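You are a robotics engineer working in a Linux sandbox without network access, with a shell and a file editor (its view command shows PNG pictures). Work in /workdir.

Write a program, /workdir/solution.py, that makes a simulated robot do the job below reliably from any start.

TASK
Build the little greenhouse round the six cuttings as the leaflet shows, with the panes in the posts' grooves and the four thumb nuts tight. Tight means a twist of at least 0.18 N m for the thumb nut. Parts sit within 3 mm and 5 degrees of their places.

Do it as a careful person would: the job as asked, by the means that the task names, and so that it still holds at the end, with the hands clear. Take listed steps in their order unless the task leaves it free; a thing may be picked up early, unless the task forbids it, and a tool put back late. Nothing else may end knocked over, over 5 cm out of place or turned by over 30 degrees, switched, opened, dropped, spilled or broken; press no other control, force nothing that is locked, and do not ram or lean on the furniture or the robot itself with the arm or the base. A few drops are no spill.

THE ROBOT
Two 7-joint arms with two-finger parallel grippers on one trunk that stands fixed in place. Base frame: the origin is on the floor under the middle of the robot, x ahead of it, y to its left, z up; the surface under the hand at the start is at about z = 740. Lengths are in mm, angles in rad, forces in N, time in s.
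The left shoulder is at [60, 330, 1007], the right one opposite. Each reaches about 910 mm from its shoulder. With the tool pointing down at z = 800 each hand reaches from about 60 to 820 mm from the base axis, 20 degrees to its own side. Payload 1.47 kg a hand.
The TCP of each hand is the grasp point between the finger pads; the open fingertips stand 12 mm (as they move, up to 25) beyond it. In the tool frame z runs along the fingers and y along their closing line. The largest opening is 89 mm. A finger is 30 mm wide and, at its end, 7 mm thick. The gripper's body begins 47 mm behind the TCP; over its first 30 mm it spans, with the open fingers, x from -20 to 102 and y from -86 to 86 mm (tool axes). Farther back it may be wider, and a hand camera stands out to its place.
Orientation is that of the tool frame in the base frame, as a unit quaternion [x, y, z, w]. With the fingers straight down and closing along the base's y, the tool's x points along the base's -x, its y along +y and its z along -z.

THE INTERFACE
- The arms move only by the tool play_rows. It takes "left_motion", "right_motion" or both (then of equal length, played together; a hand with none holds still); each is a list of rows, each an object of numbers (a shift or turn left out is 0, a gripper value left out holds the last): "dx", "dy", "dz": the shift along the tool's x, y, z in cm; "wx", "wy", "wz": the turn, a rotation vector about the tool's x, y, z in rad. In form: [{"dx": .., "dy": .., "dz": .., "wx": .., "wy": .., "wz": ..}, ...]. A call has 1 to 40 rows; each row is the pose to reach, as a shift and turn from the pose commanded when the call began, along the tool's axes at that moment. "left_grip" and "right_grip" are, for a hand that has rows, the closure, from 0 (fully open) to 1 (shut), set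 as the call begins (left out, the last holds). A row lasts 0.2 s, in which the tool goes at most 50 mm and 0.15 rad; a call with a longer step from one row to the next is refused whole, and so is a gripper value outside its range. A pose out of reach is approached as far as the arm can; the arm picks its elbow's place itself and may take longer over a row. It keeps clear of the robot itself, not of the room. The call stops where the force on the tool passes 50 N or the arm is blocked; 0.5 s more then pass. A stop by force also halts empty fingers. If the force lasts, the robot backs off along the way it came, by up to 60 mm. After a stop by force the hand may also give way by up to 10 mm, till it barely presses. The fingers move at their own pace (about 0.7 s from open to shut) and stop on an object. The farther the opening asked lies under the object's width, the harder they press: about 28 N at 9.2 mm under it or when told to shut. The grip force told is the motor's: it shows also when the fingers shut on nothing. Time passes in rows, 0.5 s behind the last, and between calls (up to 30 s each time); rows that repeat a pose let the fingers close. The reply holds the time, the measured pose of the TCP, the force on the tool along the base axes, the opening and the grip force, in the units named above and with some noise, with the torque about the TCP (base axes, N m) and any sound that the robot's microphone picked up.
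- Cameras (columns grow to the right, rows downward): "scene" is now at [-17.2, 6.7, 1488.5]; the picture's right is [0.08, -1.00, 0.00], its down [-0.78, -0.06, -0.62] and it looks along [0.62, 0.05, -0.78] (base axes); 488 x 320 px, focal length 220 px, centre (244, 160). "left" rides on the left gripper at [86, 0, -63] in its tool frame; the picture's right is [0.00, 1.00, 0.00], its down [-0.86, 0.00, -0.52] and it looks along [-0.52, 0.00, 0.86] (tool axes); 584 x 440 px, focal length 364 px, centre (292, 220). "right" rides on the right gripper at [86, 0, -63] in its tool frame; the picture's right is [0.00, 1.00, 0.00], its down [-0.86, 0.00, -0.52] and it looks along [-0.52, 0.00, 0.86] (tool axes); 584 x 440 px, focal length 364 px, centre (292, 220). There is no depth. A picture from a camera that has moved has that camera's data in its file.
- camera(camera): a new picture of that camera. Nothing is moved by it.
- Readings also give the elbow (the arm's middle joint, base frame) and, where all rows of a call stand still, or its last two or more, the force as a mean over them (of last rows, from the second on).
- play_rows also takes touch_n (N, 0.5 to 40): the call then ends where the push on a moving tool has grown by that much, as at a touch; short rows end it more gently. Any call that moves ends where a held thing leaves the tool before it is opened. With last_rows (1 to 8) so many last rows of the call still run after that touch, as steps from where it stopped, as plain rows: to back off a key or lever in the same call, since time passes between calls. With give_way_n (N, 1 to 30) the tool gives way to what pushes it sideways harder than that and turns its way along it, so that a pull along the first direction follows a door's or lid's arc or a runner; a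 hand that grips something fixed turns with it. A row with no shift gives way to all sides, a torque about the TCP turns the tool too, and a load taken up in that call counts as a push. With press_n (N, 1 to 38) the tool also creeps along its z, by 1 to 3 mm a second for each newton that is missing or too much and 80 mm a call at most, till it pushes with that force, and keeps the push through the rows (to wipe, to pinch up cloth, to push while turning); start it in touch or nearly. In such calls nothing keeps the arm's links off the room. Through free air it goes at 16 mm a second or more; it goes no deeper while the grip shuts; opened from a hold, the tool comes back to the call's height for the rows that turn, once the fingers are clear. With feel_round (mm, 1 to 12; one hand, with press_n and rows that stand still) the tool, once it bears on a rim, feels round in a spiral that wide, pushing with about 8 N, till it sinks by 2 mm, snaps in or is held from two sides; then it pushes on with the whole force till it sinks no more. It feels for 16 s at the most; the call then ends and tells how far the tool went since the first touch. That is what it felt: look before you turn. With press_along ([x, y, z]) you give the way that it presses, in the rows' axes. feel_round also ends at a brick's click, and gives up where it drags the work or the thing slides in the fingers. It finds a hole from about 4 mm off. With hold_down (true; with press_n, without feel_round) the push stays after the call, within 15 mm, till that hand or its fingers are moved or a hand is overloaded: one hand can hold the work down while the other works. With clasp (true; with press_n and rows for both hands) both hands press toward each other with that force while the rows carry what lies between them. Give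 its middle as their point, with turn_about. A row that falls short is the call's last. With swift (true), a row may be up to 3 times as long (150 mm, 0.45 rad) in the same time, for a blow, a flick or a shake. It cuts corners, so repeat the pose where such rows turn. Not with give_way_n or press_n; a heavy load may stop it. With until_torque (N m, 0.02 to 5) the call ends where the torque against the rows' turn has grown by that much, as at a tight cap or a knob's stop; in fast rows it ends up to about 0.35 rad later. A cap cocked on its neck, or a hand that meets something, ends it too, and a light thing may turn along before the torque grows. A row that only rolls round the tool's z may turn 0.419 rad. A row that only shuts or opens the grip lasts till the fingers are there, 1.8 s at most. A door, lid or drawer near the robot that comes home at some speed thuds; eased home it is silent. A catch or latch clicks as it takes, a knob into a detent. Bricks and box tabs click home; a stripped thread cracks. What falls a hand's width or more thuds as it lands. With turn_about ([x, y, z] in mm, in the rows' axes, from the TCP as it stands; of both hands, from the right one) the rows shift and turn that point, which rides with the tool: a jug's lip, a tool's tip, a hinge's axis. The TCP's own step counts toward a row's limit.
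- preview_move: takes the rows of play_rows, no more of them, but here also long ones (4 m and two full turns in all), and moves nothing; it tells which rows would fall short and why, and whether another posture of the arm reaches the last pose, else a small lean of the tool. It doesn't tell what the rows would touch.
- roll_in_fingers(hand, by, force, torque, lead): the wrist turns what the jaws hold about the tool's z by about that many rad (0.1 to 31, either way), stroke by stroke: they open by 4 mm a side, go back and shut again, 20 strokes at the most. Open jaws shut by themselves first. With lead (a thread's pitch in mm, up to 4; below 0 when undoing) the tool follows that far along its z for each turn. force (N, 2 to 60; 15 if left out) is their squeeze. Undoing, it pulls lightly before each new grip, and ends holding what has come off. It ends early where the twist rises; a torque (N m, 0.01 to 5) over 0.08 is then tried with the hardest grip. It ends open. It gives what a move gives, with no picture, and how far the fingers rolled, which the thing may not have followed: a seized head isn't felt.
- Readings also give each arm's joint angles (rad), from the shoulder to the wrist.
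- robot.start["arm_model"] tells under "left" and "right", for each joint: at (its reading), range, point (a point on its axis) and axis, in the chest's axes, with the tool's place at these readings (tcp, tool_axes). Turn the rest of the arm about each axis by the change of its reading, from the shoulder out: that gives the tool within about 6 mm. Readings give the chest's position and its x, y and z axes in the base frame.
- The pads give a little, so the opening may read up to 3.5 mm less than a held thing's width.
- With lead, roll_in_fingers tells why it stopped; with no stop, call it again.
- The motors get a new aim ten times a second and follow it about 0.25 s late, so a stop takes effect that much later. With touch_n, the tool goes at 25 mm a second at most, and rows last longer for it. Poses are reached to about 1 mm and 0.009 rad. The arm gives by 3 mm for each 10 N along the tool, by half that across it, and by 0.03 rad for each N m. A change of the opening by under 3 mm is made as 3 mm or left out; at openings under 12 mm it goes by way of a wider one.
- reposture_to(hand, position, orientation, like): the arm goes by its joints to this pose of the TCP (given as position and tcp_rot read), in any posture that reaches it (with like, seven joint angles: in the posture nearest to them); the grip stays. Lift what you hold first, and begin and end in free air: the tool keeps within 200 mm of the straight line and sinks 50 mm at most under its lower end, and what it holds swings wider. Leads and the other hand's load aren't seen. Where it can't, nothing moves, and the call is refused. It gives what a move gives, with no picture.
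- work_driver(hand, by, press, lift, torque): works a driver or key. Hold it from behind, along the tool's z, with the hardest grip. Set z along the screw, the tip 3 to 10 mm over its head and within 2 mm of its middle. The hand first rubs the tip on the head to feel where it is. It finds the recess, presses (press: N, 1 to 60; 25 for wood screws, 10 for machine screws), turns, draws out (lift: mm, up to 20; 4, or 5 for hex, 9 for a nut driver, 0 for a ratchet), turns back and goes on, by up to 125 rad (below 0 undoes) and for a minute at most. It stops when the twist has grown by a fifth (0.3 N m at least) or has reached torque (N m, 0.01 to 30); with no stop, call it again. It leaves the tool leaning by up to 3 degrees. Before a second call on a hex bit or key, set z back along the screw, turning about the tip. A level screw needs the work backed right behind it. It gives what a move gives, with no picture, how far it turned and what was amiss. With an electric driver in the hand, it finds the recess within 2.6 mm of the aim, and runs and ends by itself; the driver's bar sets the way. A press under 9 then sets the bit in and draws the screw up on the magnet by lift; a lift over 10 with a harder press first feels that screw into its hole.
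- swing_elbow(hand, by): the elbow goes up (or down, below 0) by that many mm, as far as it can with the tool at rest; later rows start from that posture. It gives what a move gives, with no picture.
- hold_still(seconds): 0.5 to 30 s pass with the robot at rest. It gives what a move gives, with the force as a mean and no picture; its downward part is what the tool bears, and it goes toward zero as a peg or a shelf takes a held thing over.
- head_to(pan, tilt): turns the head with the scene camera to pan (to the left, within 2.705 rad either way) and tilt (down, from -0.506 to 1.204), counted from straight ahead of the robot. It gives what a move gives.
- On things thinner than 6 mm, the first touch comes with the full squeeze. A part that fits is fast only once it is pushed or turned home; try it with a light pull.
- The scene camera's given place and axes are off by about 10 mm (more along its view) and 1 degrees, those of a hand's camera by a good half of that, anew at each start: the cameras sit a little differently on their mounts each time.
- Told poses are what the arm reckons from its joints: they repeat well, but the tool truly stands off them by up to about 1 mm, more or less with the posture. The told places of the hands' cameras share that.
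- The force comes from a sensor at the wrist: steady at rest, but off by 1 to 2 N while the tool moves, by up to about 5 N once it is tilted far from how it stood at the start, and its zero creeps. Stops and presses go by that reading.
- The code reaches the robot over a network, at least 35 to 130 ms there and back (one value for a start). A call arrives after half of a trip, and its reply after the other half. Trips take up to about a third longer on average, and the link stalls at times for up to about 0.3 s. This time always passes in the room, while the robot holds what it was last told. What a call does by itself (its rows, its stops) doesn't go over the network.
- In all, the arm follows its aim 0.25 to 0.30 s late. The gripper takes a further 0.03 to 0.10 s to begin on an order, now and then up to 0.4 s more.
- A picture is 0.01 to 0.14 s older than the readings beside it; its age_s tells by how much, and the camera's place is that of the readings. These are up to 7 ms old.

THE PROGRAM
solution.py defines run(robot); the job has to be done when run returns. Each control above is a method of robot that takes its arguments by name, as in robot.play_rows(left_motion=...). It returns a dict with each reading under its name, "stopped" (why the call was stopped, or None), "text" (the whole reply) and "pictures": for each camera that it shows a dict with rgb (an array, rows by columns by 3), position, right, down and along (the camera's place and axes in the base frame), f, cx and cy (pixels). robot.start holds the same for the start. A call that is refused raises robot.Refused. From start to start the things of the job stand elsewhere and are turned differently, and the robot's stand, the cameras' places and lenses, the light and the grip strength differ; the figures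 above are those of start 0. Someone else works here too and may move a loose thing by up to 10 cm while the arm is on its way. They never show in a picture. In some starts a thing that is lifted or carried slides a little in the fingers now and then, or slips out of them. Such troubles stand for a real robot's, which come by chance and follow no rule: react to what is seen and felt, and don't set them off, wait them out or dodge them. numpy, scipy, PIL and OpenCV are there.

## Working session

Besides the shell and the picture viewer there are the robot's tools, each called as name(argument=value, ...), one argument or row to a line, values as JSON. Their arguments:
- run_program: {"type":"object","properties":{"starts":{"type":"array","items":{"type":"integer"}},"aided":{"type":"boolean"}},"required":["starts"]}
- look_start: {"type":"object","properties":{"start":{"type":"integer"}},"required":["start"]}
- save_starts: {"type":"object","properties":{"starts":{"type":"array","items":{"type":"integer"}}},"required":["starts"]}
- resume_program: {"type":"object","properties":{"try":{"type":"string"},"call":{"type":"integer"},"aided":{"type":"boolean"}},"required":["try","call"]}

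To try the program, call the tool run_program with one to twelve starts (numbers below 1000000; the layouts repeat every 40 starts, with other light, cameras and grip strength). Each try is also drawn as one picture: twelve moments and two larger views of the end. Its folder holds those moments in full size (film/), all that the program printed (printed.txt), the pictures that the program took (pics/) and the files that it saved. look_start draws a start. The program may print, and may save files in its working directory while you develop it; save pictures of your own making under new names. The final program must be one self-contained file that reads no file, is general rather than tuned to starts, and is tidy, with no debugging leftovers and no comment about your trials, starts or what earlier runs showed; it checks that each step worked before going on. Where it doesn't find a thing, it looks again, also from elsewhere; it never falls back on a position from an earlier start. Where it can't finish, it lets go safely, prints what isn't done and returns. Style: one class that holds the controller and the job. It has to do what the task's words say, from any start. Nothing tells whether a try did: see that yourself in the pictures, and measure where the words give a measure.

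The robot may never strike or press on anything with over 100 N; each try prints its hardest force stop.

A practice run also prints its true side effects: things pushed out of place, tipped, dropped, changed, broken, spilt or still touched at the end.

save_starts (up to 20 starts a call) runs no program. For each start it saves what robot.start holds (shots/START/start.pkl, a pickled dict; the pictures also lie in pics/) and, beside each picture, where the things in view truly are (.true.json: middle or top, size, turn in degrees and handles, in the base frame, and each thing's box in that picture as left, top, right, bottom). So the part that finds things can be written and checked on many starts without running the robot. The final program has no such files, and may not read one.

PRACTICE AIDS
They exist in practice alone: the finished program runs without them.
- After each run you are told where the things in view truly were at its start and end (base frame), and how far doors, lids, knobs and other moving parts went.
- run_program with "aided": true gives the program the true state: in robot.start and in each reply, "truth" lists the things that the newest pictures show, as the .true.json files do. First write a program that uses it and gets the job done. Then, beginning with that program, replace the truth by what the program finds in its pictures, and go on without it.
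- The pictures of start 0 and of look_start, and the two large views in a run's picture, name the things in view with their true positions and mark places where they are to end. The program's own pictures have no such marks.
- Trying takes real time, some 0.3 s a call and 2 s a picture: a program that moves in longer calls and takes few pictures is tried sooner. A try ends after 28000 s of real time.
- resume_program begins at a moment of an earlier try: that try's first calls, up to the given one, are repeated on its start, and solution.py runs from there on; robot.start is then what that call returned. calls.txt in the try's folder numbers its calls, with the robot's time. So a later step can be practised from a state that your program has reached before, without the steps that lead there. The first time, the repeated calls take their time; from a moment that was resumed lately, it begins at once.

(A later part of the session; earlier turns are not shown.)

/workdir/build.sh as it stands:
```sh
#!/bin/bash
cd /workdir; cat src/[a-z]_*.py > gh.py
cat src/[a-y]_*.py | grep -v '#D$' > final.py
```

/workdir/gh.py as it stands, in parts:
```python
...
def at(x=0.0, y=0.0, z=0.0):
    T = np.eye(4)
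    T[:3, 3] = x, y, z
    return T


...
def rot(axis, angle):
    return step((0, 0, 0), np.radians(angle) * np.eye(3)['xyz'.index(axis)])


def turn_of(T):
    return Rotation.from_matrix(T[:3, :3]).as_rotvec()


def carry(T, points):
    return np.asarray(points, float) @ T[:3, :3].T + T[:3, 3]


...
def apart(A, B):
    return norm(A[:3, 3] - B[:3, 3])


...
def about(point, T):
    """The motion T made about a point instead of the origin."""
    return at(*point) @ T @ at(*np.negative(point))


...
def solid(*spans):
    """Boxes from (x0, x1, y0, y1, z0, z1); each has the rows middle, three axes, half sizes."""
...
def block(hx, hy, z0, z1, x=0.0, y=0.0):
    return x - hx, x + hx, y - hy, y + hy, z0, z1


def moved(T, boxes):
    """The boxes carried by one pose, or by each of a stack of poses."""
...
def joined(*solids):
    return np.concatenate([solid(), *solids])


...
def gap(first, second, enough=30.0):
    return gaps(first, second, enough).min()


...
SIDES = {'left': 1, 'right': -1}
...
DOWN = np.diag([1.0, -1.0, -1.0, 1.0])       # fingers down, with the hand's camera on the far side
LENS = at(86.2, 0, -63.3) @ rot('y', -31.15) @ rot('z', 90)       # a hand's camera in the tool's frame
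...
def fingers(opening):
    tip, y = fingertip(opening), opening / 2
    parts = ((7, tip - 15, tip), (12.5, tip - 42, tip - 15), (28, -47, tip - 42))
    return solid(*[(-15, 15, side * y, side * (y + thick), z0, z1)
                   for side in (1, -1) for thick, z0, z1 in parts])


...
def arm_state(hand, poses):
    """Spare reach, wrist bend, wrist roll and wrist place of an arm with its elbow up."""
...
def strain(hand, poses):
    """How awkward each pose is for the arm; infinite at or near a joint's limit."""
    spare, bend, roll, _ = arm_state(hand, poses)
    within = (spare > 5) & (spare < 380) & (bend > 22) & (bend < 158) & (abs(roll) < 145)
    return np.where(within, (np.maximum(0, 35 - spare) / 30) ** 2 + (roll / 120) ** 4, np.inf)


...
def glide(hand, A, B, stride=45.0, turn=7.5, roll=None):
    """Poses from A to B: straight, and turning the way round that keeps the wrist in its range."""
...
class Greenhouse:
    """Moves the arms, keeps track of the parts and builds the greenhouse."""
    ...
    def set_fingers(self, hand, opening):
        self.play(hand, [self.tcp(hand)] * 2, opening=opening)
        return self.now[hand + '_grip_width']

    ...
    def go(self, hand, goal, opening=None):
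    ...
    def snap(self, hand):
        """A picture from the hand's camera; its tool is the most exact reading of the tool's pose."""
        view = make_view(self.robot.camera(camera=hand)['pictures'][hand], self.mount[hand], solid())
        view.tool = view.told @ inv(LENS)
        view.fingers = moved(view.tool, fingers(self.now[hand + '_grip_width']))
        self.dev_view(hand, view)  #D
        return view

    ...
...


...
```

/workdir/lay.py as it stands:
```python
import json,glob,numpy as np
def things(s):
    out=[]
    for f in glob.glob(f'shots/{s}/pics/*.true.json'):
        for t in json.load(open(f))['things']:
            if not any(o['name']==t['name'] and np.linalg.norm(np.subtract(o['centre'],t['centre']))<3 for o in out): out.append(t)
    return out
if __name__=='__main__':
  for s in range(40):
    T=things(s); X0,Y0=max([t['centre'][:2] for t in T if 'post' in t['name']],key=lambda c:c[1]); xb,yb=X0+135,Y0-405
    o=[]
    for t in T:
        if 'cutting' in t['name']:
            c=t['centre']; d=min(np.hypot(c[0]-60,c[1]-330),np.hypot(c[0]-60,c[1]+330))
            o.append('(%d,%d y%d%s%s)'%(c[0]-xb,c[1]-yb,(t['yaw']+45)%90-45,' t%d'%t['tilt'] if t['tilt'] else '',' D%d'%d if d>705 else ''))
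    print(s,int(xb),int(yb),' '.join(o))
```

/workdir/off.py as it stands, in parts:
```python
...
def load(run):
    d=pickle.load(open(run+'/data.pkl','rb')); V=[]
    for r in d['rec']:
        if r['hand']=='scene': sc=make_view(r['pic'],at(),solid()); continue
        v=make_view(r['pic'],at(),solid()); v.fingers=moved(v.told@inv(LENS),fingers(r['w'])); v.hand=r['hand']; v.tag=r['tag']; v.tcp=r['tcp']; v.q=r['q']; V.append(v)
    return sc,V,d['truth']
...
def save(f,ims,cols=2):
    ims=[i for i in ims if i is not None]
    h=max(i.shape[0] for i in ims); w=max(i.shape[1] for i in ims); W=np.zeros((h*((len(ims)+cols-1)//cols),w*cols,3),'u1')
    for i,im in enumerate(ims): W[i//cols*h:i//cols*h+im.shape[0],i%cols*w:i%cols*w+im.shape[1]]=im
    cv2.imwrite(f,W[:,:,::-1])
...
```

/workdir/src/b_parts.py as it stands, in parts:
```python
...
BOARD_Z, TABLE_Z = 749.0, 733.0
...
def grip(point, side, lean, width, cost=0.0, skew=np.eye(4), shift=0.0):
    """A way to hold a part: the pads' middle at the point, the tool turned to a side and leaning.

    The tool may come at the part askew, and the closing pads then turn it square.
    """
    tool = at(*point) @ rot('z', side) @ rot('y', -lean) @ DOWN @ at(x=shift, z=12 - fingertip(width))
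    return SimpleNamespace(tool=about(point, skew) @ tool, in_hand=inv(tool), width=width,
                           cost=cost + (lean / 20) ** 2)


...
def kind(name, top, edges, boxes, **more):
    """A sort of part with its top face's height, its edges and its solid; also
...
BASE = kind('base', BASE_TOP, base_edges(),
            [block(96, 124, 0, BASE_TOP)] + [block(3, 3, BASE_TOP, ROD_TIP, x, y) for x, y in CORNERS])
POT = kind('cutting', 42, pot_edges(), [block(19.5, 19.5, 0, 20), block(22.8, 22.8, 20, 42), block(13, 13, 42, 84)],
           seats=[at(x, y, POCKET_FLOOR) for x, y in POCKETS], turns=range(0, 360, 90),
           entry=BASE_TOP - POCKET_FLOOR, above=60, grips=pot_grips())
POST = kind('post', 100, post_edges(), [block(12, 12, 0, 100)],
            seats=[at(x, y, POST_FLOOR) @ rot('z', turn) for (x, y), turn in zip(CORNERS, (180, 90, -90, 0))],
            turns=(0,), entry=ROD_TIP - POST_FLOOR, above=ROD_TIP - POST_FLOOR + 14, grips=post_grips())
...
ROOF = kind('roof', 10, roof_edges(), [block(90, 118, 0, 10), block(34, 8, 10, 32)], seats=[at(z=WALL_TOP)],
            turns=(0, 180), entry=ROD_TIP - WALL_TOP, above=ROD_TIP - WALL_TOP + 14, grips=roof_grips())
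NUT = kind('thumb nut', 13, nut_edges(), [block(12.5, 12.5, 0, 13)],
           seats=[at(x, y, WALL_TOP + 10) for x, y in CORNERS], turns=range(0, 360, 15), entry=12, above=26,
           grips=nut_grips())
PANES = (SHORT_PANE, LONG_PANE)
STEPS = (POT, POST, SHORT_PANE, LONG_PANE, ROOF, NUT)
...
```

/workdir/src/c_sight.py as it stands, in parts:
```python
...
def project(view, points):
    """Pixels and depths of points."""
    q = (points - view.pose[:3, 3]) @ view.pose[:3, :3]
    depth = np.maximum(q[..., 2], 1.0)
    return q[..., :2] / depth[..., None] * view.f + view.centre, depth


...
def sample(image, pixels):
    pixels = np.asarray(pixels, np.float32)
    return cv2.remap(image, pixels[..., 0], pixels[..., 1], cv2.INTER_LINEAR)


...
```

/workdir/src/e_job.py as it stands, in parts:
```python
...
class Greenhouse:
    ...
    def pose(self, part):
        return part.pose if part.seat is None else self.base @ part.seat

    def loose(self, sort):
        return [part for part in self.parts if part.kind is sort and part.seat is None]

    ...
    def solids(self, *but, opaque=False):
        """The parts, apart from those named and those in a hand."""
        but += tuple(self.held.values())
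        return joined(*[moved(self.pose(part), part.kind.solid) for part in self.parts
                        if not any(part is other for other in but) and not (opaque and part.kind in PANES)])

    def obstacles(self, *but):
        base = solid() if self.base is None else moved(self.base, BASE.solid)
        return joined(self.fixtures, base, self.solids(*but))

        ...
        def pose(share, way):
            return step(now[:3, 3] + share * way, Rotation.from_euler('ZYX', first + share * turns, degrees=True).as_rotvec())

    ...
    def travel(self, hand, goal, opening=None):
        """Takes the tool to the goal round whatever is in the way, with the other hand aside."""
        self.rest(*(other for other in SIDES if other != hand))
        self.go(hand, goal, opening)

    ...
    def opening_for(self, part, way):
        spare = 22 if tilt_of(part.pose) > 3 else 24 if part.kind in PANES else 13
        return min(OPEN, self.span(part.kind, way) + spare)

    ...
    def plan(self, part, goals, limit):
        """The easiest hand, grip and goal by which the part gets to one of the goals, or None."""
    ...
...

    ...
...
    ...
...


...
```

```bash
        with_it, without = self.obstacles(), self.obstacles(part)
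        tools, poses = part.pose @ np.array([way.tool for way in sort.grips]), np.array([goal.pose for goal in goals])
        costs = np.array([way.cost for way in sort.grips]) + (np.degrees(np.arccos(-tools[:, 2, 2].clip(-1, 1))) / 35) ** 2
        options = [(cost, hand, way) for hand in SIDES for cost, way in zip(costs + strain(hand, tools), sort.grips)]
        for cost, hand, way in sorted(options, key=lambda option: option[0]):
            if cost >= limit:
                break
            totals = cost + strain(hand, poses @ inv(way.in_hand)) + [goal.cost for goal in goals]
            room = self.room_to_take(hand, part, way, with_it) if totals.min() < limit else 0
            for k in np.argsort(totals)[:30] if room >= 1 else []:
                if totals[k] + 3 / room < limit:
                    other = self.room_to_put(hand, sort, way, goals[k], without)
                    if other >= 1 and totals[k] + 3 / room + 3 / other < limit:
                        limit = totals[k] + 3 / room + 3 / other
                        best = SimpleNamespace(cost=limit, part=part, hand=hand, way=way, goal=goals[k])
        return best

    def seat_goals(self, sort, seats):
        return [SimpleNamespace(pose=self.base @ seat @ rot('z', turn), seat=seat, above=sort.above, cost=0.0)
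                for seat in seats for turn in sort.turns]

    def parking_goals(self, part):
        """Free spots on the board near the part from which a hand takes it easily to its seat."""
        low, high = self.board
        radius = norm(part.kind.solid[:, 4, :2], axis=1).max()
        spots = np.array([(x, y, BOARD_Z) for x in np.arange(low[0] + radius + 8, high[0] - radius, 15)
                          for y in np.arange(low[1] + radius + 8, high[1] - radius - 8, 15)])
        columns = solid(*[block(radius, radius, BOARD_Z + 3, BOARD_Z + 200, x, y) for x, y, _ in spots])
        things = joined(self.obstacles(part), self.keep_free)
        room = gaps(columns, things[(things[:, 0, 2] + extents(things)[:, 2]) > BOARD_Z + 3], 45)
        seats = [(self.base @ seat)[:3, 3] for seat in self.free_seats(part.kind)]
        hand = min(SIDES, key=lambda hand: min(norm(seat - SHOULDERS[hand]) for seat in seats))
        far = norm((spots - SHOULDERS[hand])[:, :2], axis=1)
        costs = norm(spots - part.pose[:3, 3], axis=1) / 300 + ((45 - room) / 20) ** 2 + np.maximum(0, far - 650) / 10
        chosen = []
        for k in np.argsort(costs):
            if room[k] > 8 and len(chosen) < 6 and all(norm(spots[k] - spots[other]) > 50 for other in chosen):
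                chosen.append(k)
        return [SimpleNamespace(pose=at(*spots[k]) @ rot('z', turn), seat=None, above=LIFT, cost=costs[k])
                for k in chosen for turn in range(0, 360, 30)]

    def next_move(self, parts, seats):
        """The easiest move of a part to a seat, or else to a spot from which it can be taken better."""
        best = None
        for part in parts:
            if seats and tilt_of(part.pose) < 6:
                limit = best.cost if best else 40 if part.kind in PANES + (ROOF,) else DIRECT_LIMIT[part.kind.name]
                best = self.plan(part, self.seat_goals(part.kind, seats), limit) or best
        for part in parts if best is None else []:
            goals = self.parking_goals(part) if part.kind not in PANES else []
            best = self.plan(part, goals, best.cost if best else 60) or best if goals else best
        if best is None:
            raise Setback(f'no hand can take a {parts[0].kind.name}')
        log('move', best.part.kind.name, best.hand, 'seat' if best.goal.seat is not None else 'park', best.cost, best.way.cost, best.part.pose[:3, 3] - self.base[:3, 3], best.goal.pose[:3, 3] - self.base[:3, 3])  #D
        return best

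    # ------------------------------------------------------------ taking and putting

    def take(self, hand, part, way):
        """Comes at the part under the camera's eye, grips it and lifts it."""
        self.travel(hand, part.pose @ way.tool @ at(z=-BACK_OFF), self.opening_for(part, way))
        views = [self.snap(hand)]
        self.measure_part(part, views)
        self.nudge(hand, views[0].tool, part.pose @ way.tool @ at(z=10 - BACK_OFF), np.zeros(3))
        blocked = self.nudge(hand, self.tcp(hand), part.pose @ way.tool, np.zeros(3), 5, touch_n=5)
        views.append(self.snap(hand))
        self.measure_part(part, views)
        if blocked:
            raise Setback(f'the hand met something on its way to a {part.kind.name}')
        off = inv(views[-1].tool) @ part.pose @ way.tool
        if norm(off[:3, 3]) > 0.8:
            self.nudge(hand, views[-1].tool, part.pose @ way.tool, np.zeros(3), 2)
        width = self.set_fingers(hand, 0)
        log('  shut', width, off[:3, 3], self.now[hand + '_wrist_force'])  #D
        if not way.width - 4 < width < way.width + 3:
            part.lost = True
            raise Setback(f'a {part.kind.name} was not gripped')
        self.held[hand], part.in_hand, part.width = part, way.in_hand, way.width
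        self.shift(hand, LIFT * UP, 5)

    def let_go(self, hand):
        """Opens the fingers a little and draws the hand back."""
        part, self.held[hand] = self.held[hand], None
        part.pose = self.tcp(hand) @ part.in_hand
        self.set_fingers(hand, part.width + RELEASE)
        self.back_off(hand)

    def back_off(self, hand):
        self.shift(hand, -BACK_OFF * self.tcp(hand)[:3, 2], 12)

    def height(self, hand, goal):
        """How far the held part is above its place."""
        return (self.tcp(hand) @ self.held[hand].in_hand)[2, 3] - goal[2, 3]

    def line_up(self, hand, view, goal, height):
        """Brings the held part to a height over its place; tells how far off it was sideways."""
        part = self.held[hand]
        if part.kind is NUT:
            goal = at(*goal[:3, 3]) @ rot('z', swing_twist(view.tool @ part.in_hand)[1])
        off = inv(goal) @ view.tool @ part.in_hand
        log('  off', off[:3, 3], np.degrees(turn_of(off)))  #D
        self.dev_draw('hover', view, [(part.kind.edges, view.tool @ part.in_hand), (BASE.edges, self.base)] + [(p.kind.edges, self.pose(p)) for p in self.parts if p.seat is not None and p.kind in (POST, ROOF)])  #D
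        self.nudge(hand, view.tool, at(z=height) @ goal @ inv(part.in_hand), part.in_hand[:3, 3], 8)
        return abs(off[:2, 3]).max()

    def park(self, hand, goal):
        """Stands the held part on the board."""
        part = self.held[hand]
        self.travel(hand, at(z=LIFT) @ goal @ inv(part.in_hand))
        view = self.snap(hand)
        self.measure_grip(hand, view)
        self.line_up(hand, view, goal, 10)
        self.shift(hand, -16 * UP, 2, touch_n=3)
        log('  parked', self.height(hand, goal))  #D
        self.let_go(hand)
        part.pose = levelled(part.pose, BOARD_Z)
        self.measure_part(part, [self.snap(hand)])

    def enter(self, hand, goal):
        """Tries to start the held part into its seat; draws back if it meets a rim."""
        sort = self.held[hand].kind
        start = self.height(hand, goal)
        stopped = self.shift(hand, (sort.entry - ENTERED[sort.name] - 1.5 - start) * UP, 1.5, touch_n=3)
        depth = sort.entry - self.height(hand, goal)
        log('  enter', stopped, depth, self.now[hand + '_wrist_force'], self.now[hand + '_wrist_torque'])  #D
        if stopped and depth < ENTERED[sort.name] - 1:
            self.shift(hand, np.round(depth + 4) * UP, 3)
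            return False
        return True

    def insert(self, hand, goal):
        """Lines the held part up over its seat and lowers it until it sits."""
        part = self.held[hand]
        sort, views = part.kind, []
        above = at(z=sort.above) @ goal @ inv(part.in_hand)
        for side in (60, -60) if sort in PANES else ():
            aside = above @ at(y=side)
            if reaches(hand, aside) and gap(moved(aside, self.body(hand)), self.obstacles()) > 4:
                self.travel(hand, aside)
                views.append(self.snap(hand))
        self.travel(hand, above)
        for attempt in range(12):
            for _ in range(3):
                views = views[:3] + [self.snap(hand)]
                self.measure_grip(hand, views[-1])
                goal = self.measure_seat(hand, goal, views)
                trial = goal @ at(*PROBES[attempt])
                if self.line_up(hand, views[-1], trial, sort.entry + 4) < 0.8 and len(views) > 1:
                    break
            if self.enter(hand, goal):
                break
        else:
            raise Setback(f'a {sort.name} does not go into its seat')
        if sort is NUT:
            return self.tighten(hand, goal)
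        stopped = self.shift(hand, -(self.height(hand, goal) + 4) * UP, 4, touch_n=8)
        log('  seated', stopped, self.height(hand, goal), self.now[hand + '_wrist_force'])  #D
        self.let_go(hand)

    def tighten(self, hand, goal):
        """Rolls the nut that stands on its rod down until it is tight."""
        part = self.held[hand]
        self.play(hand, [self.tcp(hand)] * 8, press_n=4)
        log('  pressed', self.height(hand, goal), self.now[hand + '_wrist_force'])  #D
        self.held[hand] = None
        for _ in range(5):
            self.now = self.robot.roll_in_fingers(hand=hand, by=25, lead=1, torque=0.28)
            log('  rolled', self.now['stopped'], (self.tcp(hand) @ part.in_hand)[2, 3] - goal[2, 3], self.now['text'][-90:])  #D
            if self.now['stopped']:
                break
        self.opening[hand] = self.now[hand + '_grip_width']
        self.back_off(hand)

    def carry_out(self, move):
        hand, part, goal = move.hand, move.part, move.goal
        if part.kind is ROOF and goal.seat is not None:
            before = self.base
            self.view_base(hand, at(z=goal.above) @ goal.pose @ inv(move.way.in_hand))
            goal.pose = self.base @ inv(before) @ goal.pose
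        self.take(hand, part, move.way)
        if goal.seat is None:
            self.park(hand, goal.pose)
        else:
            self.insert(hand, goal.pose)
            part.seat = goal.seat
            view = self.snap(hand)  #D
            self.dev_draw('done', view, [(part.kind.edges, self.pose(part))])  #D
            log('  truth', self.dev_error(part.kind, self.pose(part)))  #D

    def view_base(self, hand, near):
        """Measures the base with the empty hand from round about a pose."""
        views = []
        for shift in ((-40, 0, -60), (30, 0, -40), (0, 0, -20)):
            if reaches(hand, near @ at(*shift)):
                self.travel(hand, near @ at(*shift), OPEN)
                views.append(self.snap(hand))
        self.measure_base(views, hand)

    # ------------------------------------------------------------ the job

    def regroup(self, trouble):
        """Gets both hands empty and clear after a setback, and finds what has gone astray."""
        print('Setback:', trouble)
        log('SETBACK', trouble)  #D
        self.dev_setback(trouble)  #D
        for hand in SIDES:
            if self.held[hand] is not None:
                raise trouble
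            if gap(moved(self.tcp(hand), self.body(hand)), self.obstacles()) < 15:
                self.set_fingers(hand, max(self.opening[hand], self.now[hand + '_grip_width'] + RELEASE))
                self.back_off(hand)
        self.find_lost()

    def work_off(self, pending, seats):
        """Moves parts until none is pending, taking setbacks as they come."""
        for _ in range(24):
            if not pending():
                return
            try:
                self.carry_out(self.next_move(pending(), seats()))
            except Setback as trouble:
                self.regroup(trouble)
        raise Setback('too many setbacks')

    def working_place(self):
        """The nearest place of the base at which an upright hand reaches each nut."""
        for back in range(0, 200, 5):
            base = at(x=-back) @ self.base
            tools = [at(*carry(base @ seat, (0, 0, NUT.above + 45))) @ DOWN for seat in NUT.seats]
            if all(max(arm_state(hand, T)[0][0] for hand in SIDES) > 14 for T in tools):
                break
        return base

    def pinch_for(self, goal):
        """A hand and a grip on a rib between two pockets that serve to draw the base to the goal."""
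        things = joined(self.fixtures, self.solids(), moved(self.base, BASE.solid[1:]))
        options = [(way.cost + strain(hand, [T @ way.tool @ at(z=z) for T in (self.base, goal) for z in (0, -90)]).sum(), hand, way)
                   for hand in SIDES for way in RIB_GRIPS]
        for cost, hand, way in sorted(options, key=lambda option: option[0]):
            poses = [self.base @ way.tool @ at(z=-z) for z in range(0, 91, 30)]
            if np.isfinite(cost) and gap(moved(poses, gripper(way.width + 16)), things) > 3:
                return hand, way
        raise Setback('no hand can take hold of the base')

    def clear_way(self, goal):
        """Takes off the board what lies where the base is to go, and nuts that its walls would hem in."""
        way = self.keep_free = moved([self.base, goal, at(*(goal - self.base)[:3, 3] / 2) @ self.base], solid(block(121, 149, 0, 200)))

        def within(sort, margin):
            return [part for part in self.loose(sort) if gap(moved(part.pose, sort.solid), way) < margin]

        if apart(goal, self.base) > 1:
            self.work_off(lambda: within(POT, -12), lambda: self.free_seats(POT)[:1 + len(self.free_seats(POT)) // 3])
        self.work_off(lambda: within(NUT, 0 if apart(goal, self.base) > 1 else -10), list)

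    def draw_base(self, goal):
        """Slides the base toward the robot by one of its ribs."""
        hand, way = self.pinch_for(goal)
        self.travel(hand, self.base @ way.tool @ at(z=-90), way.width + 16)
        view = self.snap(hand)
        self.measure_base([view], hand)
        if self.nudge(hand, view.tool, self.base @ way.tool, np.zeros(3), 5, touch_n=5):
            raise Setback('the hand met something on its way to the base')
        width = self.set_fingers(hand, 0)
        start = self.tcp(hand)
        stopped = self.shift(hand, (goal - self.base)[:3, 3], 6)
        log('  drawn', width, stopped, self.now[hand + '_wrist_force'])  #D
        self.base = at(*(self.tcp(hand) - start)[:2, 3]) @ self.base
        self.set_fingers(hand, way.width + 16)
        self.shift(hand, -90 * self.tcp(hand)[:3, 2], 12)
        self.measure_base([self.snap(hand)], hand)

    def push_base_home(self):
        """Pushes the finished greenhouse back to where its base stood."""
        hand = 'left' if self.base[1, 3] > 0 else 'right'
        pusher = at(-99.5, 0, 16.5) @ rot('y', -58) @ DOWN @ at(z=-fingertip(OPEN))
        self.travel(hand, at(x=-30) @ self.base @ pusher, OPEN)
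        for _ in range(3):
            view = self.snap(hand)
            self.measure_base([view], hand)
            way = (self.base_home - self.base)[:3, 3] * (1, 1, 0)
            if way[0] < 2:
                break
            self.nudge(hand, view.tool, at(x=-6) @ self.base @ pusher, np.zeros(3))
            stopped = self.shift(hand, way + (7, 0, 0), 5)
            log('  pushed', way, stopped, self.now[hand + '_wrist_force'])  #D
            self.base = at(*way) @ self.base
            self.shift(hand, (-30, 0, 0))

    def bring_near(self):
        goal = self.working_place()
        self.clear_way(goal)
        if apart(goal, self.base) > 1:
            self.draw_base(goal)

    def install(self, sort):
        self.work_off(lambda: self.loose(sort), lambda: self.free_seats(sort))

    def finish(self):
        if apart(self.base, self.base_home) > 4:
            self.push_base_home()
        self.rest(*SIDES)

    def stages(self):
        return [self.survey, self.bring_near] + [lambda sort=sort: self.install(sort) for sort in STEPS] + [self.finish]


def run(robot):
    job = Greenhouse(robot)
    for stage in job.stages():
        stage()
E
python3 - <<'E'
B='/workdir/src/b_parts.py'
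s=open(B).read()
s+='''RIB_GRIPS = [grip((x, y, POCKET_FLOOR + 16 + 15 * np.sin(np.radians(lean))), side + turn, lean, width, cost)
             for places, side, width, cost in (([(0, 0), (0, 58), (0, -58)], 90, 21.2, 0),
                                               (list(itertools.product((31, -31), (29, -29))), 0, 17.2, 1))
             for x, y in places for turn in (0, 180) for lean in (0, 10)]
BACK_OFF, LIFT, RELEASE = 55.0, 32.0, 5.5
DIRECT_LIMIT = {'cutting': 9.0, 'post': 9.0, 'thumb nut': 0}
ENTERED = {'cutting': 6.0, 'post': 6.0, 'short pane': 8.0, 'long pane': 8.0, 'roof': 6.0, 'thumb nut': 0.0}
PROBES = [(0, 0), (0, 0), (0, 1), (0, -1), (1, 0), (-1, 0), (1, 1), (-1, -1), (1, -1), (-1, 1), (2, 0), (-2, 0)]
'''
open(B,'w').write(s)
E
cat > src/z_dev.py <<'E'


# ======== development only
import pickle, os, time
np.set_printoptions(linewidth=220, suppress=True, precision=2)
DEV = SimpleNamespace(file=None, truth=[], calls=0, pics=0, draw=True, job=None, max_setbacks=3, setbacks=0)


def log(*words):
    text = ' '.join('%.2f' % w if isinstance(w, float) else str(w) for w in words)
    if DEV.file is None:
        print(text)
    else:
        DEV.file.write('[%d p%d %.0fs] %s\n' % (DEV.calls, DEV.pics, DEV.job.now.get('clock', 0), text)); DEV.file.flush()


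class Proxy:
    def __init__(self, robot):
        self.r, self.start, self.Refused = robot, robot.start, robot.Refused

    def __getattr__(self, name):
        def call(**k):
            DEV.calls += 1
            out = getattr(self.r, name)(**k)
            DEV.pics += len(out.get('pictures') or {})
            if out.get('truth'):
                DEV.truth = out['truth']
            if out.get('stopped') and 'touch_n' not in k:
                log('    stop', name, out['stopped'])
            if out.get('sound'):
                log('    sound', out['sound'])
            return out
        return call


def dev_error(self, sort, T):
    c = carry(T, [0, 0, {'cutting': 42, 'roof': 16}.get(sort.name, sort.top / 2)])
    near = [t for t in DEV.truth if sort.name in t['name']]
    if not near:
        return ''
    t = min(near, key=lambda t: norm(c - t['centre']))
    period = {'cutting': 90, 'post': 360, 'thumb nut': 1}.get(sort.name, 180)
    yaw = wrap(bearing(T[:3, 0]) + (90 if sort is ROOF else 0) - t['yaw'], period)
    return 'err %s yaw %.0f tilt %.0f/%.0f' % (np.round(c - t['centre'], 1), yaw, tilt_of(T), t['tilt']) if norm(c - t['centre']) < 40 else 'err far'


def dev_draw(self, tag, view, items):
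    if not DEV.draw:
        return
    im = np.clip(view.image, 0, 255).astype('u1').copy()
    for edges, T in items:
        P, _, _, s = facing(view.pose[:3, 3], edges, T)
        for u in project(view, P[s])[0]:
            if abs(u).max() < 3000:
                cv2.circle(im, tuple(np.round(u * 16).astype(int).tolist()), 9, (255, 0, 0), -1, cv2.LINE_AA, 4)
    cv2.imwrite('o%03d_%s.jpg' % (DEV.pics, tag), im[:, :, ::-1], [cv2.IMWRITE_JPEG_QUALITY, 90])


def light(view):
    return SimpleNamespace(**{**vars(view), 'slopes': None, 'image': view.image.astype(np.float16)})


def dev_study(self, sort, place, views):
    pickle.dump((sort.name, place, [light(v) for v in views], DEV.truth, self.blockers()), open('study%03d.pkl' % DEV.pics, 'wb'))


def dev_setback(self, trouble):
    DEV.setbacks += 1
    if DEV.setbacks > DEV.max_setbacks:
        raise RuntimeError('too many: %s' % trouble)


def dev_view(self, hand, view):
    with open('views.pkl', 'ab') as f:
        part = self.held[hand]
        pickle.dump(dict(n=DEV.pics, hand=hand, pose=view.pose, tool=view.tool, w=self.now[hand + '_grip_width'], base=self.base, truth=DEV.truth,
                         held=part and (part.kind.name, part.in_hand),
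                         parts=[(p.kind.name, self.pose(p), p.seat is not None) for p in self.parts]), f)


for f in (dev_error, dev_draw, dev_study, dev_setback, dev_view):
    setattr(Greenhouse, f.__name__, f)


def dev_run(robot, first=0, last=99, state=None, **options):
    vars(DEV).update(options)
    job = DEV.job = Greenhouse(Proxy(robot))
    DEV.file = open('log.txt', 'w')
    if state:
        saved = pickle.load(open(state, 'rb'))
        DEV.calls, DEV.pics = saved.pop('counts')
        vars(job).update(saved)
        for part in job.parts:
            part.kind = next(k for k in STEPS if k.name == part.kind)
            part.seat = None if part.seat is None else part.kind.seats[part.seat]
    try:
        for k, stage in list(enumerate(job.stages()))[first:last + 1]:
            t = time.process_time()
            stage()
            saved = {key: value for key, value in vars(job).items() if key != 'robot'}
            saved['now'] = {key: value for key, value in job.now.items() if key != 'pictures'}
            saved['parts'] = [SimpleNamespace(**{**vars(p), 'kind': p.kind.name, 'seat': None if p.seat is None else [s is p.seat for s in p.kind.seats].index(True)}) for p in job.parts]
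            saved['counts'] = DEV.calls, DEV.pics
            pickle.dump(saved, open('state%d.pkl' % k, 'wb'))
            log('== stage', k, 'done; cpu %.0f' % (time.process_time() - t))
        print('ok')
    except Exception as e:
        import traceback
        DEV.file.write(traceback.format_exc()); DEV.file.flush()
        print('FAILED', repr(e)[:200])
E
./build.sh; python3 -c "import gh"
```

```text
(no output)
```

```bash
cd /workdir; python3 - <<'E'
def sub(f,a,b,cnt=1):
    s=open(f).read(); assert a in s,(f,a); open(f,'w').write(s.replace(a,b,cnt))
B='src/b_parts.py'; J='src/e_job.py'
sub(B,"in_hand=inv(tool), width=width,","in_hand=inv(tool), width=width, lean=lean,")
sub(B,"DIRECT_LIMIT = {'cutting': 9.0, 'post': 9.0, 'thumb nut': 0}\n","")
sub(J,'''                limit = best.cost if best else 40 if part.kind in PANES + (ROOF,) else DIRECT_LIMIT[part.kind.name]
                best = self.plan(part, self.seat_goals(part.kind, seats), limit) or best''','''                limit = best.cost if best else 9 if part.kind in (POT, POST, NUT) else 50
                best = self.plan(part, self.seat_goals(part.kind, seats), limit) or best''')
sub(J,'''for cost, way in zip(costs + strain(hand, tools), sort.grips)]''','''for cost, way in zip(costs + strain(hand, tools), sort.grips)
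                   if sort is not NUT or goals[0].seat is None or way.lean == 0]''')
E
./build.sh
cat > sim.py <<'E'
import sys,time,gh
from gh import *
from lay import things
class Fake(Greenhouse):
    def __init__(s,n):
        s.T={h:at(330,500*SIDES[h],1080)@DOWN for h in SIDES}
        super().__init__(SimpleNamespace(start={})); s.out=[]
        T=things(n); X0,Y0=max([t['centre'][:2] for t in T if 'post' in t['name']],key=lambda c:c[1]); xb,yb=X0+135,Y0-405
        s.base=s.base_home=at(xb,yb,749); low=np.array([xb-202,yb-450.]); high=np.array([xb+300,yb+450.]); s.board=low,high
        beside = [(low[0], high[0], y, y + way * 400, TABLE_Z, TABLE_Z + height) for way, rim in ((-1, low[1]), (1, high[1])) for y, height in ((rim + 95 * way, 68), (rim + 120 * way, 110))]
        s.fixtures = solid((low[0], high[0], low[1], high[1], 0, BOARD_Z), (xb+150,xb+350,yb-212,yb+212,749,955), *beside,(low[0] - 20, 1500, -1500, 1500, 0, TABLE_Z + 2))
        for t in T:
            k=[k for k in STEPS if k.name in t['name']]
            if not k: continue
            k=k[0]; y=t['yaw']; r=(y+45)%90-45
            R=rot('z',y-90*(k is ROOF))
            if t['tilt']: R=rot('y',-t['tilt']) if k is NUT else rot('z',r)@rot('x',t['tilt']) if t['tilt']>45 else rot('x',t['tilt'])@rot('z',r)
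            P=at(*t['centre'])@R@at(z=-t['size'][2]/2)
            if not t['tilt']: P[2,3]=749
            s.parts.append(SimpleNamespace(kind=k,pose=P,seat=None,lost=False,in_hand=None,width=None))
            if k in PANES: s.fixtures=joined(s.fixtures,moved(P,solid(*[block(8,10,0,22,q*k.solid[0,4,0]*2/3) for q in (1,-1)])))
        while len(s.loose(NUT))<4:
            P=at(xb+s.random.uniform(-190,100),yb+s.random.uniform(-440,440),749) if len(s.loose(NUT))<3 else at(xb+s.random.uniform(-20,100),yb-s.random.uniform(150,190),749)
            if gap(moved(at(z=3)@P,NUT.solid),s.obstacles())>2.9 and gap(moved(P,NUT.solid),joined(s.solids(),moved(s.base,BASE.solid)))>12: s.parts.append(SimpleNamespace(kind=NUT,pose=P,seat=None,lost=False,in_hand=None,width=None))
        s.out.append('%d (%d,%d)'%(n,xb,yb))
    def tcp(s,h): return s.T[h]
    def roll(s,h): return arm_state(h,s.T[h])[2][0]
    def play(s,h,poses,start=None,opening=None,**k):
        if opening: s.opening[h]=opening
        s.T[h]=list(poses)[-1]
    def regroup(s,t): raise t
    def carry_out(s,m):
        h,p,w,g=m.hand,m.part,m.way,m.goal
        s.travel(h,p.pose@w.tool@at(z=-BACK_OFF),s.opening_for(p,w)); sk=np.degrees(norm(turn_of(w.in_hand@w.tool)))
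        s.T[h]=at(z=LIFT)@p.pose@w.tool; s.held[h],p.in_hand,p.width=p,w.in_hand,w.width
        s.travel(h,at(z=g.above)@g.pose@inv(w.in_hand)); s.held[h]=None; p.seat=g.seat; p.pose=g.pose
        s.T[h]=g.pose@inv(w.in_hand)@at(z=-BACK_OFF); s.opening[h]=w.width+RELEASE
        if g.seat is None or m.cost>6 or w.lean or sk>1 or p.kind in PANES+(ROOF,):
            s.out.append('%s%s%s%d%s:%.0f'%({'cutting':'c','post':'p','short pane':'S','long pane':'L','roof':'R','thumb nut':'n'}[p.kind.name],'*' if g.seat is None else '',h[0],w.lean,'~%d'%round(sk) if sk>1 else '',m.cost))
    def draw_base(s,goal):
        h,w=s.pinch_for(goal); s.out.append('drag%d'%apart(goal,s.base)); 
        if gap(moved([at(z=3)@goal,at(z=3,x=(goal-s.base)[0,3]/2)@s.base],BASE.solid),s.solids(*[p for p in s.parts if p.seat is not None]))<3: s.out.append('HIT!')
        s.base=goal
gh.log=lambda *a:None
for n in (map(int,sys.argv[1:]) if sys.argv[1:] else range(40)):
    j=Fake(n); t=time.time()
    try:
        for st in j.stages()[1:-1]: st()
    except Setback as e: j.out.append('FAIL '+str(e))
    print(' '.join(j.out),'%.0fs'%(time.time()-t),flush=True)
E
(python3 sim.py $(seq 0 19) > /tmp/s1.txt 2>&1 &) ; python3 sim.py $(seq 20 39) > /tmp/s2.txt 2>&1; sleep 20; cat /tmp/s1.txt /tmp/s2.txt
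```

```text
0 (615,65) FAIL no hand can take a thumb nut 0s
1 (715,15) cl10:2 n*l0:4 FAIL no hand can take a thumb nut 0s
2 (715,65) cl5:1 FAIL no hand can take a thumb nut 0s
3 (715,15) n*l5:6 drag95 cr5:1 FAIL the right hand has no clear way 3s
4 (715,-35) cr10:2 n*r0:5 drag100 cr5:1 c*r0:1 c*r0:1 c*r0:1 c*r0:1 c*r0:1 c*r0:1 c*r0:1 c*r0:1 c*r0:1 c*r0:1 c*r0:1 c*r0:1 c*r0:1 c*r0:1 c*r0:1 c*r0:1 c*r0:1 c*r0:1 c*r0:1 c*r0:1 c*r0:1 c*r0:1 FAIL too many setbacks 53s
5 (715,-35) n*r0:4 FAIL no hand can take a thumb nut 1s
6 (665,115) drag80 cr5:1 cr-5:1 c*r0:2 c*r0:1 c*r0:1 c*r0:1 c*r0:1 c*r0:1 c*r0:1 c*r0:1 c*r0:1 c*r0:1 c*r0:1 c*r0:1 c*r0:1 c*r0:1 c*r0:1 c*r0:1 c*r0:1 c*r0:1 c*r0:1 c*r0:1 c*r0:1 FAIL too many setbacks 37s
7 (665,65) cl-5:2 FAIL no hand can take a thumb nut 0s
8 (665,-35) n*r5:5 drag50 cr-5:1 cr5:1 c*r0:1 c*r0:1 c*r0:1 c*r0:1 c*r0:1 c*r0:1 c*r0:1 c*r0:1 c*r0:1 c*r0:1 c*r0:1 c*r0:1 c*r0:1 c*r0:1 c*r0:1 c*r0:1 c*r0:1 c*r0:1 c*r0:1 c*r0:1 FAIL too many setbacks 31s
9 (715,-35) cr10:2 drag100 cr5:1 c*r0:2 c*r0:2 c*r0:2 c*r0:2 c*r0:2 c*r0:2 c*r0:2 c*r0:2 c*r0:2 c*r0:2 c*r0:2 c*r0:2 c*r0:2 c*r0:2 c*r0:2 c*r0:2 c*r0:2 c*r0:2 c*r0:2 c*r0:2 c*r0:2 c*r0:2 FAIL too many setbacks 47s
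10 (615,-35) FAIL no hand can take a thumb nut 0s
11 (615,65) cl-10:2 FAIL no hand can take a thumb nut 0s
12 (715,-35) drag100 cr-5:1 cr5:2 c*r0:2 c*r0:1 c*r0:1 c*r0:1 c*r0:1 c*r0:1 c*r0:1 c*r0:1 c*r0:1 c*r0:1 c*r0:1 c*r0:1 c*r0:1 c*r0:1 c*r0:1 c*r0:1 c*r0:1 c*r0:1 c*r0:1 c*r0:1 FAIL too many setbacks 28s
13 (665,15) cr5:1 drag45 cr5:1 cr5:2 c*r0:2 c*r0:1 c*r0:1 c*r0:1 c*r0:1 c*r0:1 c*r0:1 c*r0:1 c*r0:1 c*r0:1 c*r0:1 c*r0:1 c*r0:1 c*r0:1 c*r0:1 c*r0:1 c*r0:1 c*r0:1 c*r0:1 c*r0:1 c*r0:1 FAIL too many setbacks 27s
14 (565,-85) FAIL no hand can take a thumb nut 0s
15 (665,115) n*r5:5 drag80 cr5:1 cr-5:1 c*r0:4 c*r0:3 c*r0:3 c*r0:3 c*r0:3 c*r0:3 c*r0:3 c*r0:3 c*r0:3 c*r0:3 c*r0:3 c*r0:3 c*r0:3 c*r0:3 c*r0:3 c*r0:3 c*r0:3 c*r0:3 c*r0:3 c*r0:3 c*r0:3 FAIL too many setbacks 37s
16 (615,15) cr-5:1 FAIL the right hand has no clear way 2s
17 (665,115) n*l0:3 n*r5:5 drag80 cr-5:1 cr5:2 FAIL no hand can take a cutting 2s
18 (715,65) cl5:1 n*l0:4 drag115 cl5:1 c*r5~12:9 c*l0:5 c*l0:4 c*l0:4 c*l0:4 c*l0:4 c*l0:4 c*l0:4 c*l0:4 c*l0:4 c*l0:4 c*l0:4 c*l0:4 c*l0:4 c*l0:4 c*l0:4 c*l0:4 c*l0:4 c*l0:4 c*l0:4 c*l0:4 c*l0:4 FAIL too many setbacks 19s
19 (615,115) drag30 cr5:1 cr-5:1 c*r0:2 c*l0:1 c*l0:1 c*l0:1 c*l0:1 c*l0:1 c*l0:1 c*l0:1 c*l0:1 c*l0:1 c*l0:1 c*l0:1 c*l0:1 c*l0:1 c*l0:1 c*l0:1 c*l0:1 c*l0:1 c*l0:1 c*l0:1 c*l0:1 FAIL too many setbacks 37s
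20 (565,-85) cl5:1 cr-5:2 c*r-5:2 c*r0:1 c*r0:1 c*r0:1 c*r0:1 c*r0:1 c*r0:1 c*r0:1 c*r0:1 c*r0:1 c*r0:1 c*r0:1 c*r0:1 c*r0:1 c*r0:1 c*r0:1 c*r0:1 c*r0:1 c*r0:1 c*r0:1 FAIL too many setbacks 18s
21 (665,15) drag45 cr-5:1 cr5:2 c*r0:6 c*r0:6 c*r0:6 c*r0:6 c*r0:6 c*r0:6 c*r0:6 c*r0:6 c*r0:6 c*r0:6 c*r0:6 c*r0:6 c*r0:6 c*r0:6 c*r0:6 c*r0:6 c*r0:6 c*r0:6 c*r0:6 c*r0:6 FAIL too many setbacks 50s
22 (565,115) cr-5:1 cr5:1 c*r0:2 c*l0:1 c*l0:1 c*l0:1 c*l0:1 c*l0:1 c*l0:1 c*l0:1 c*l0:1 c*l0:1 c*l0:1 c*l0:1 c*l0:1 c*l0:1 c*l0:1 c*l0:1 c*l0:1 c*l0:1 c*l0:1 c*l0:1 FAIL too many setbacks 42s
23 (565,-35) cr5:1 cr-5:2 c*r-5:2 c*r0:1 c*r0:1 c*r0:1 c*r0:1 c*r0:1 c*r0:1 c*r0:1 c*r0:1 c*r0:1 c*r0:1 c*r0:1 c*r0:1 c*r0:1 c*r0:1 c*r0:1 c*r0:1 c*r0:1 c*r0:1 c*r0:1 FAIL too many setbacks 23s
24 (715,65) cl5:1 cl15:2 drag115 c*r0:6 c*l0:5 c*l0:3 c*l0:3 c*l0:3 c*l0:3 c*l0:3 c*l0:3 c*l0:3 c*l0:3 c*l0:3 c*l0:3 c*l0:3 c*l0:3 c*l0:3 c*l0:3 c*l0:3 c*l0:3 c*l0:3 c*l0:3 c*l0:3 c*l0:3 c*l0:3 FAIL too many setbacks 15s
25 (615,-85) n*r0:4 drag25 cr-5:1 cr5:2 c*r-5:2 c*r0:1 c*r0:1 c*r0:1 c*r0:1 c*r0:1 c*r0:1 c*r0:1 c*r0:1 c*r0:1 c*r0:1 c*r0:1 c*r0:1 c*r0:1 c*r0:1 c*r0:1 c*r0:1 c*r0:1 c*r0:1 c*r0:1 FAIL too many setbacks 20s
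26 (565,115) FAIL no hand can take a thumb nut 0s
27 (715,-35) cr10:2 cl15:2 n*r0:4 drag100 c*r0:1 c*r0:1 c*r0:1 c*r0:1 c*r0:1 c*r0:1 c*r0:1 c*r0:1 c*r0:1 c*r0:1 c*r0:1 c*r0:1 c*r0:1 c*r0:1 c*r0:1 c*r0:1 c*r0:1 c*r0:1 c*r0:1 c*r0:1 c*r0:1 c*r0:1 c*r0:1 FAIL too many setbacks 49s
28 (565,65) cr5:1 cl-5:2 c*r5:2 c*l0:1 c*l0:1 c*l0:1 c*l0:1 c*l0:1 c*l0:1 c*l0:1 c*l0:1 c*l0:1 c*l0:1 c*l0:1 c*l0:1 c*l0:1 c*l0:1 c*l0:1 c*l0:1 c*l0:1 c*l0:1 c*l0:1 FAIL too many setbacks 42s
29 (665,-35) cr5:1 drag50 cr5:1 c*r0:2 c*r0:1 c*r0:1 c*r0:1 c*r0:1 c*r0:1 c*r0:1 c*r0:1 c*r0:1 c*r0:1 c*r0:1 c*r0:1 c*r0:1 c*r0:1 c*r0:1 c*r0:1 c*r0:1 c*r0:1 c*r0:1 c*r0:1 c*r0:1 c*r0:1 FAIL too many setbacks 39s
30 (615,-35) cr-5:1 cr5:1 c*r0:2 c*r0:1 c*r0:1 c*r0:1 c*r0:1 c*r0:1 c*r0:1 c*r0:1 c*r0:1 c*r0:1 c*r0:1 c*r0:1 c*r0:1 c*r0:1 c*r0:1 c*r0:1 c*r0:1 c*r0:1 c*r0:1 c*r0:1 FAIL too many setbacks 29s
31 (565,15) FAIL no hand can take a thumb nut 0s
32 (565,-35) FAIL no hand can take a thumb nut 0s
33 (565,15) FAIL no hand can take a thumb nut 0s
34 (615,115) n*r0:4 n*l0:5 drag30 cr5:1 cr-5:1 c*r0:2 c*r0:2 c*r0:2 c*r0:2 c*r0:2 c*r0:2 c*r0:2 c*r0:2 c*r0:2 c*r0:2 c*r0:2 c*r0:2 c*r0:2 c*r0:2 c*r0:2 c*r0:2 c*r0:2 c*r0:2 c*r0:2 c*r0:2 c*r0:2 FAIL too many setbacks 46s
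35 (665,65) n*l0:3 drag65 cr-5:2 cr5:1 c*r20:4 c*l0:2 c*r0:2 c*r0:2 c*r0:2 c*r0:2 c*r0:2 c*r0:2 c*r0:2 c*r0:2 c*r0:2 c*r0:2 c*r0:2 c*r0:2 c*r0:2 c*r0:2 c*r0:2 c*r0:2 c*r0:2 c*r0:2 FAIL too many setbacks 35s
36 (565,65) cr-5:1 FAIL no hand can take a cutting 2s
37 (665,65) n*r0:4 FAIL no hand can take a thumb nut 1s
38 (565,-35) cr-5:1 cr5:1 c*l5:2 c*r0:1 c*r0:1 c*r0:1 c*r0:1 c*r0:1 c*r0:1 c*r0:1 c*r0:1 c*r0:1 c*r0:1 c*r0:1 c*r0:1 c*r0:1 c*r0:1 c*r0:1 c*r0:1 c*r0:1 c*r0:1 c*r0:1 FAIL too many setbacks 30s
39 (715,-85) cr5:1 drag125 cr5:1 c*r0:1 c*r0:1 c*r0:1 c*r0:1 c*r0:1 c*r0:1 c*r0:1 c*r0:1 c*r0:1 c*r0:1 c*r0:1 c*r0:1 c*r0:1 c*r0:1 c*r0:1 c*r0:1 c*r0:1 c*r0:1 c*r0:1 c*r0:1 c*r0:1 c*r0:1 FAIL too many setbacks 49s
```

```bash
cd /workdir; cat > solution.py <<'E'
import sys,pickle,time; sys.path.insert(0,'/workdir')
from gh import *
def run(robot):
    g=Greenhouse(robot); g.fixtures=solid((250,1200,-1500,1500,0,900)); g.dev_view=lambda *a:None
    R=at(480,-120,1030)@rot('z',-90)@DOWN
    g.go('right',R)
    # left camera looks along -y at the right gripper
    C=np.eye(4); C[:3,:3]=np.array([[-1,0,0],[0,0,-1],[0,-1,0.]]).T; C[:3,3]=(480,130,1075)
    C=about((480,-120,1045),rot('x',14))@C
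    T=C@inv(LENS); print(arm_state('left',T)[:3]); g.play('left',glide('left',g.tcp('left'),T))
    out=[]
    for w in (88,51,28,3):
        g.set_fingers('right',w); g.set_fingers('right',w); v=g.snap('left'); r=g.snap('right'); out.append((light(v),r.tool,g.now['right_grip_width']))
    pickle.dump(out,open('d.pkl','wb'))
E
echo
```

```text
(no output)
```

run_program(
  starts=[40],
)

```text
start 40: the program ran to its end; ended at 24 s after 19 calls; force stops 0; side effects: none; picture: runs/015_start40/film.png
truly, at the start (base frame, mm): cocoon cutting middle [448.0, -222.0, 791.0], turned -71.0 degrees; cocoon cutting middle [605.0, -443.0, 773.0], turned -92.0 degrees; cocoon cutting middle [647.0, -115.0, 791.0], turned -80.0 degrees; cocoon cutting middle [451.0, -321.0, 791.0], turned -171.0 degrees; cocoon cutting middle [535.0, -281.0, 791.0], turned 105.0 degrees; cocoon cutting middle [782.0, -262.0, 791.0], turned -102.0 degrees; corner post middle [480.0, 470.0, 799.0], turned 0.0 degrees; corner post middle [480.0, 408.0, 799.0], turned -180.0 degrees; corner post middle [480.0, 346.0, 799.0], turned -90.0 degrees; corner post middle [480.0, 284.0, 799.0], turned 90.0 degrees; long pane middle [735.0, -235.0, 796.0], turned -90.0 degrees; long pane middle [690.0, -235.0, 796.0], turned -90.0 degrees; short pane middle [645.0, -235.0, 796.0], turned -90.0 degrees; short pane middle [600.0, -235.0, 796.0], turned -90.0 degrees; greenhouse roof middle [645.0, 451.0, 765.0], turned -118.0 degrees; thumb nut middle [403.0, 78.0, 751.0], turned 154.0 degrees
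truly, at the end (base frame, mm): cocoon cutting middle [448.0, -222.0, 791.0], turned -71.0 degrees; cocoon cutting middle [605.0, -443.0, 773.0], turned -92.0 degrees; cocoon cutting middle [647.0, -115.0, 791.0], turned -80.0 degrees; cocoon cutting middle [451.0, -321.0, 791.0], turned -171.0 degrees; cocoon cutting middle [535.0, -281.0, 791.0], turned 105.0 degrees; cocoon cutting middle [782.0, -262.0, 791.0], turned -102.0 degrees; corner post middle [480.0, 470.0, 799.0], turned 0.0 degrees; corner post middle [480.0, 408.0, 799.0], turned -180.0 degrees; corner post middle [480.0, 346.0, 799.0], turned -90.0 degrees; corner post middle [480.0, 284.0, 799.0], turned 90.0 degrees; long pane middle [735.0, -235.0, 796.0], turned -90.0 degrees; long pane middle [690.0, -235.0, 796.0], turned -90.0 degrees; short pane middle [645.0, -235.0, 796.0], turned -90.0 degrees; short pane middle [600.0, -235.0, 796.0], turned -90.0 degrees; greenhouse roof middle [645.0, 451.0, 765.0], turned -118.0 degrees; thumb nut middle [403.0, 78.0, 751.0], turned 154.0 degrees
(array([298.97]), array([99.54]), array([-143.29]))
```

```bash
cd /workdir; cat > t9.py <<'E'
from off import *
out=pickle.load(open('runs/015_start40/d.pkl','rb')); ims=[]
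for v,tool,w in out[:3]:
    v.image=v.image.astype('f4')
    # resample on the tool's plane x=-15 (the fingers' near side): grid y -70..70, z -70..35
    k=4; Z,Y=np.mgrid[-70:35:1/k,-70:70:1/k]
    P=carry(tool,np.stack([np.full_like(Y,-14),Y,Z],-1)); im=sample(v.image,project(v,P)[0])
    im=(255*(im/255)**.5).clip(0,255).astype('u1').copy()
    for b in fingers(w):
        c,h=b[0],b[4]; cv2.rectangle(im,(int((c[1]-h[1]+70)*k),int((c[2]-h[2]+70)*k)),(int((c[1]+h[1]+70)*k),int((c[2]+h[2]+70)*k)),(255,0,0),1)
    ims.append(im); print(w)
save('v/a.png',ims,3)
E
python3 t9.py
```

```text
88.7
50.8
27.9
```

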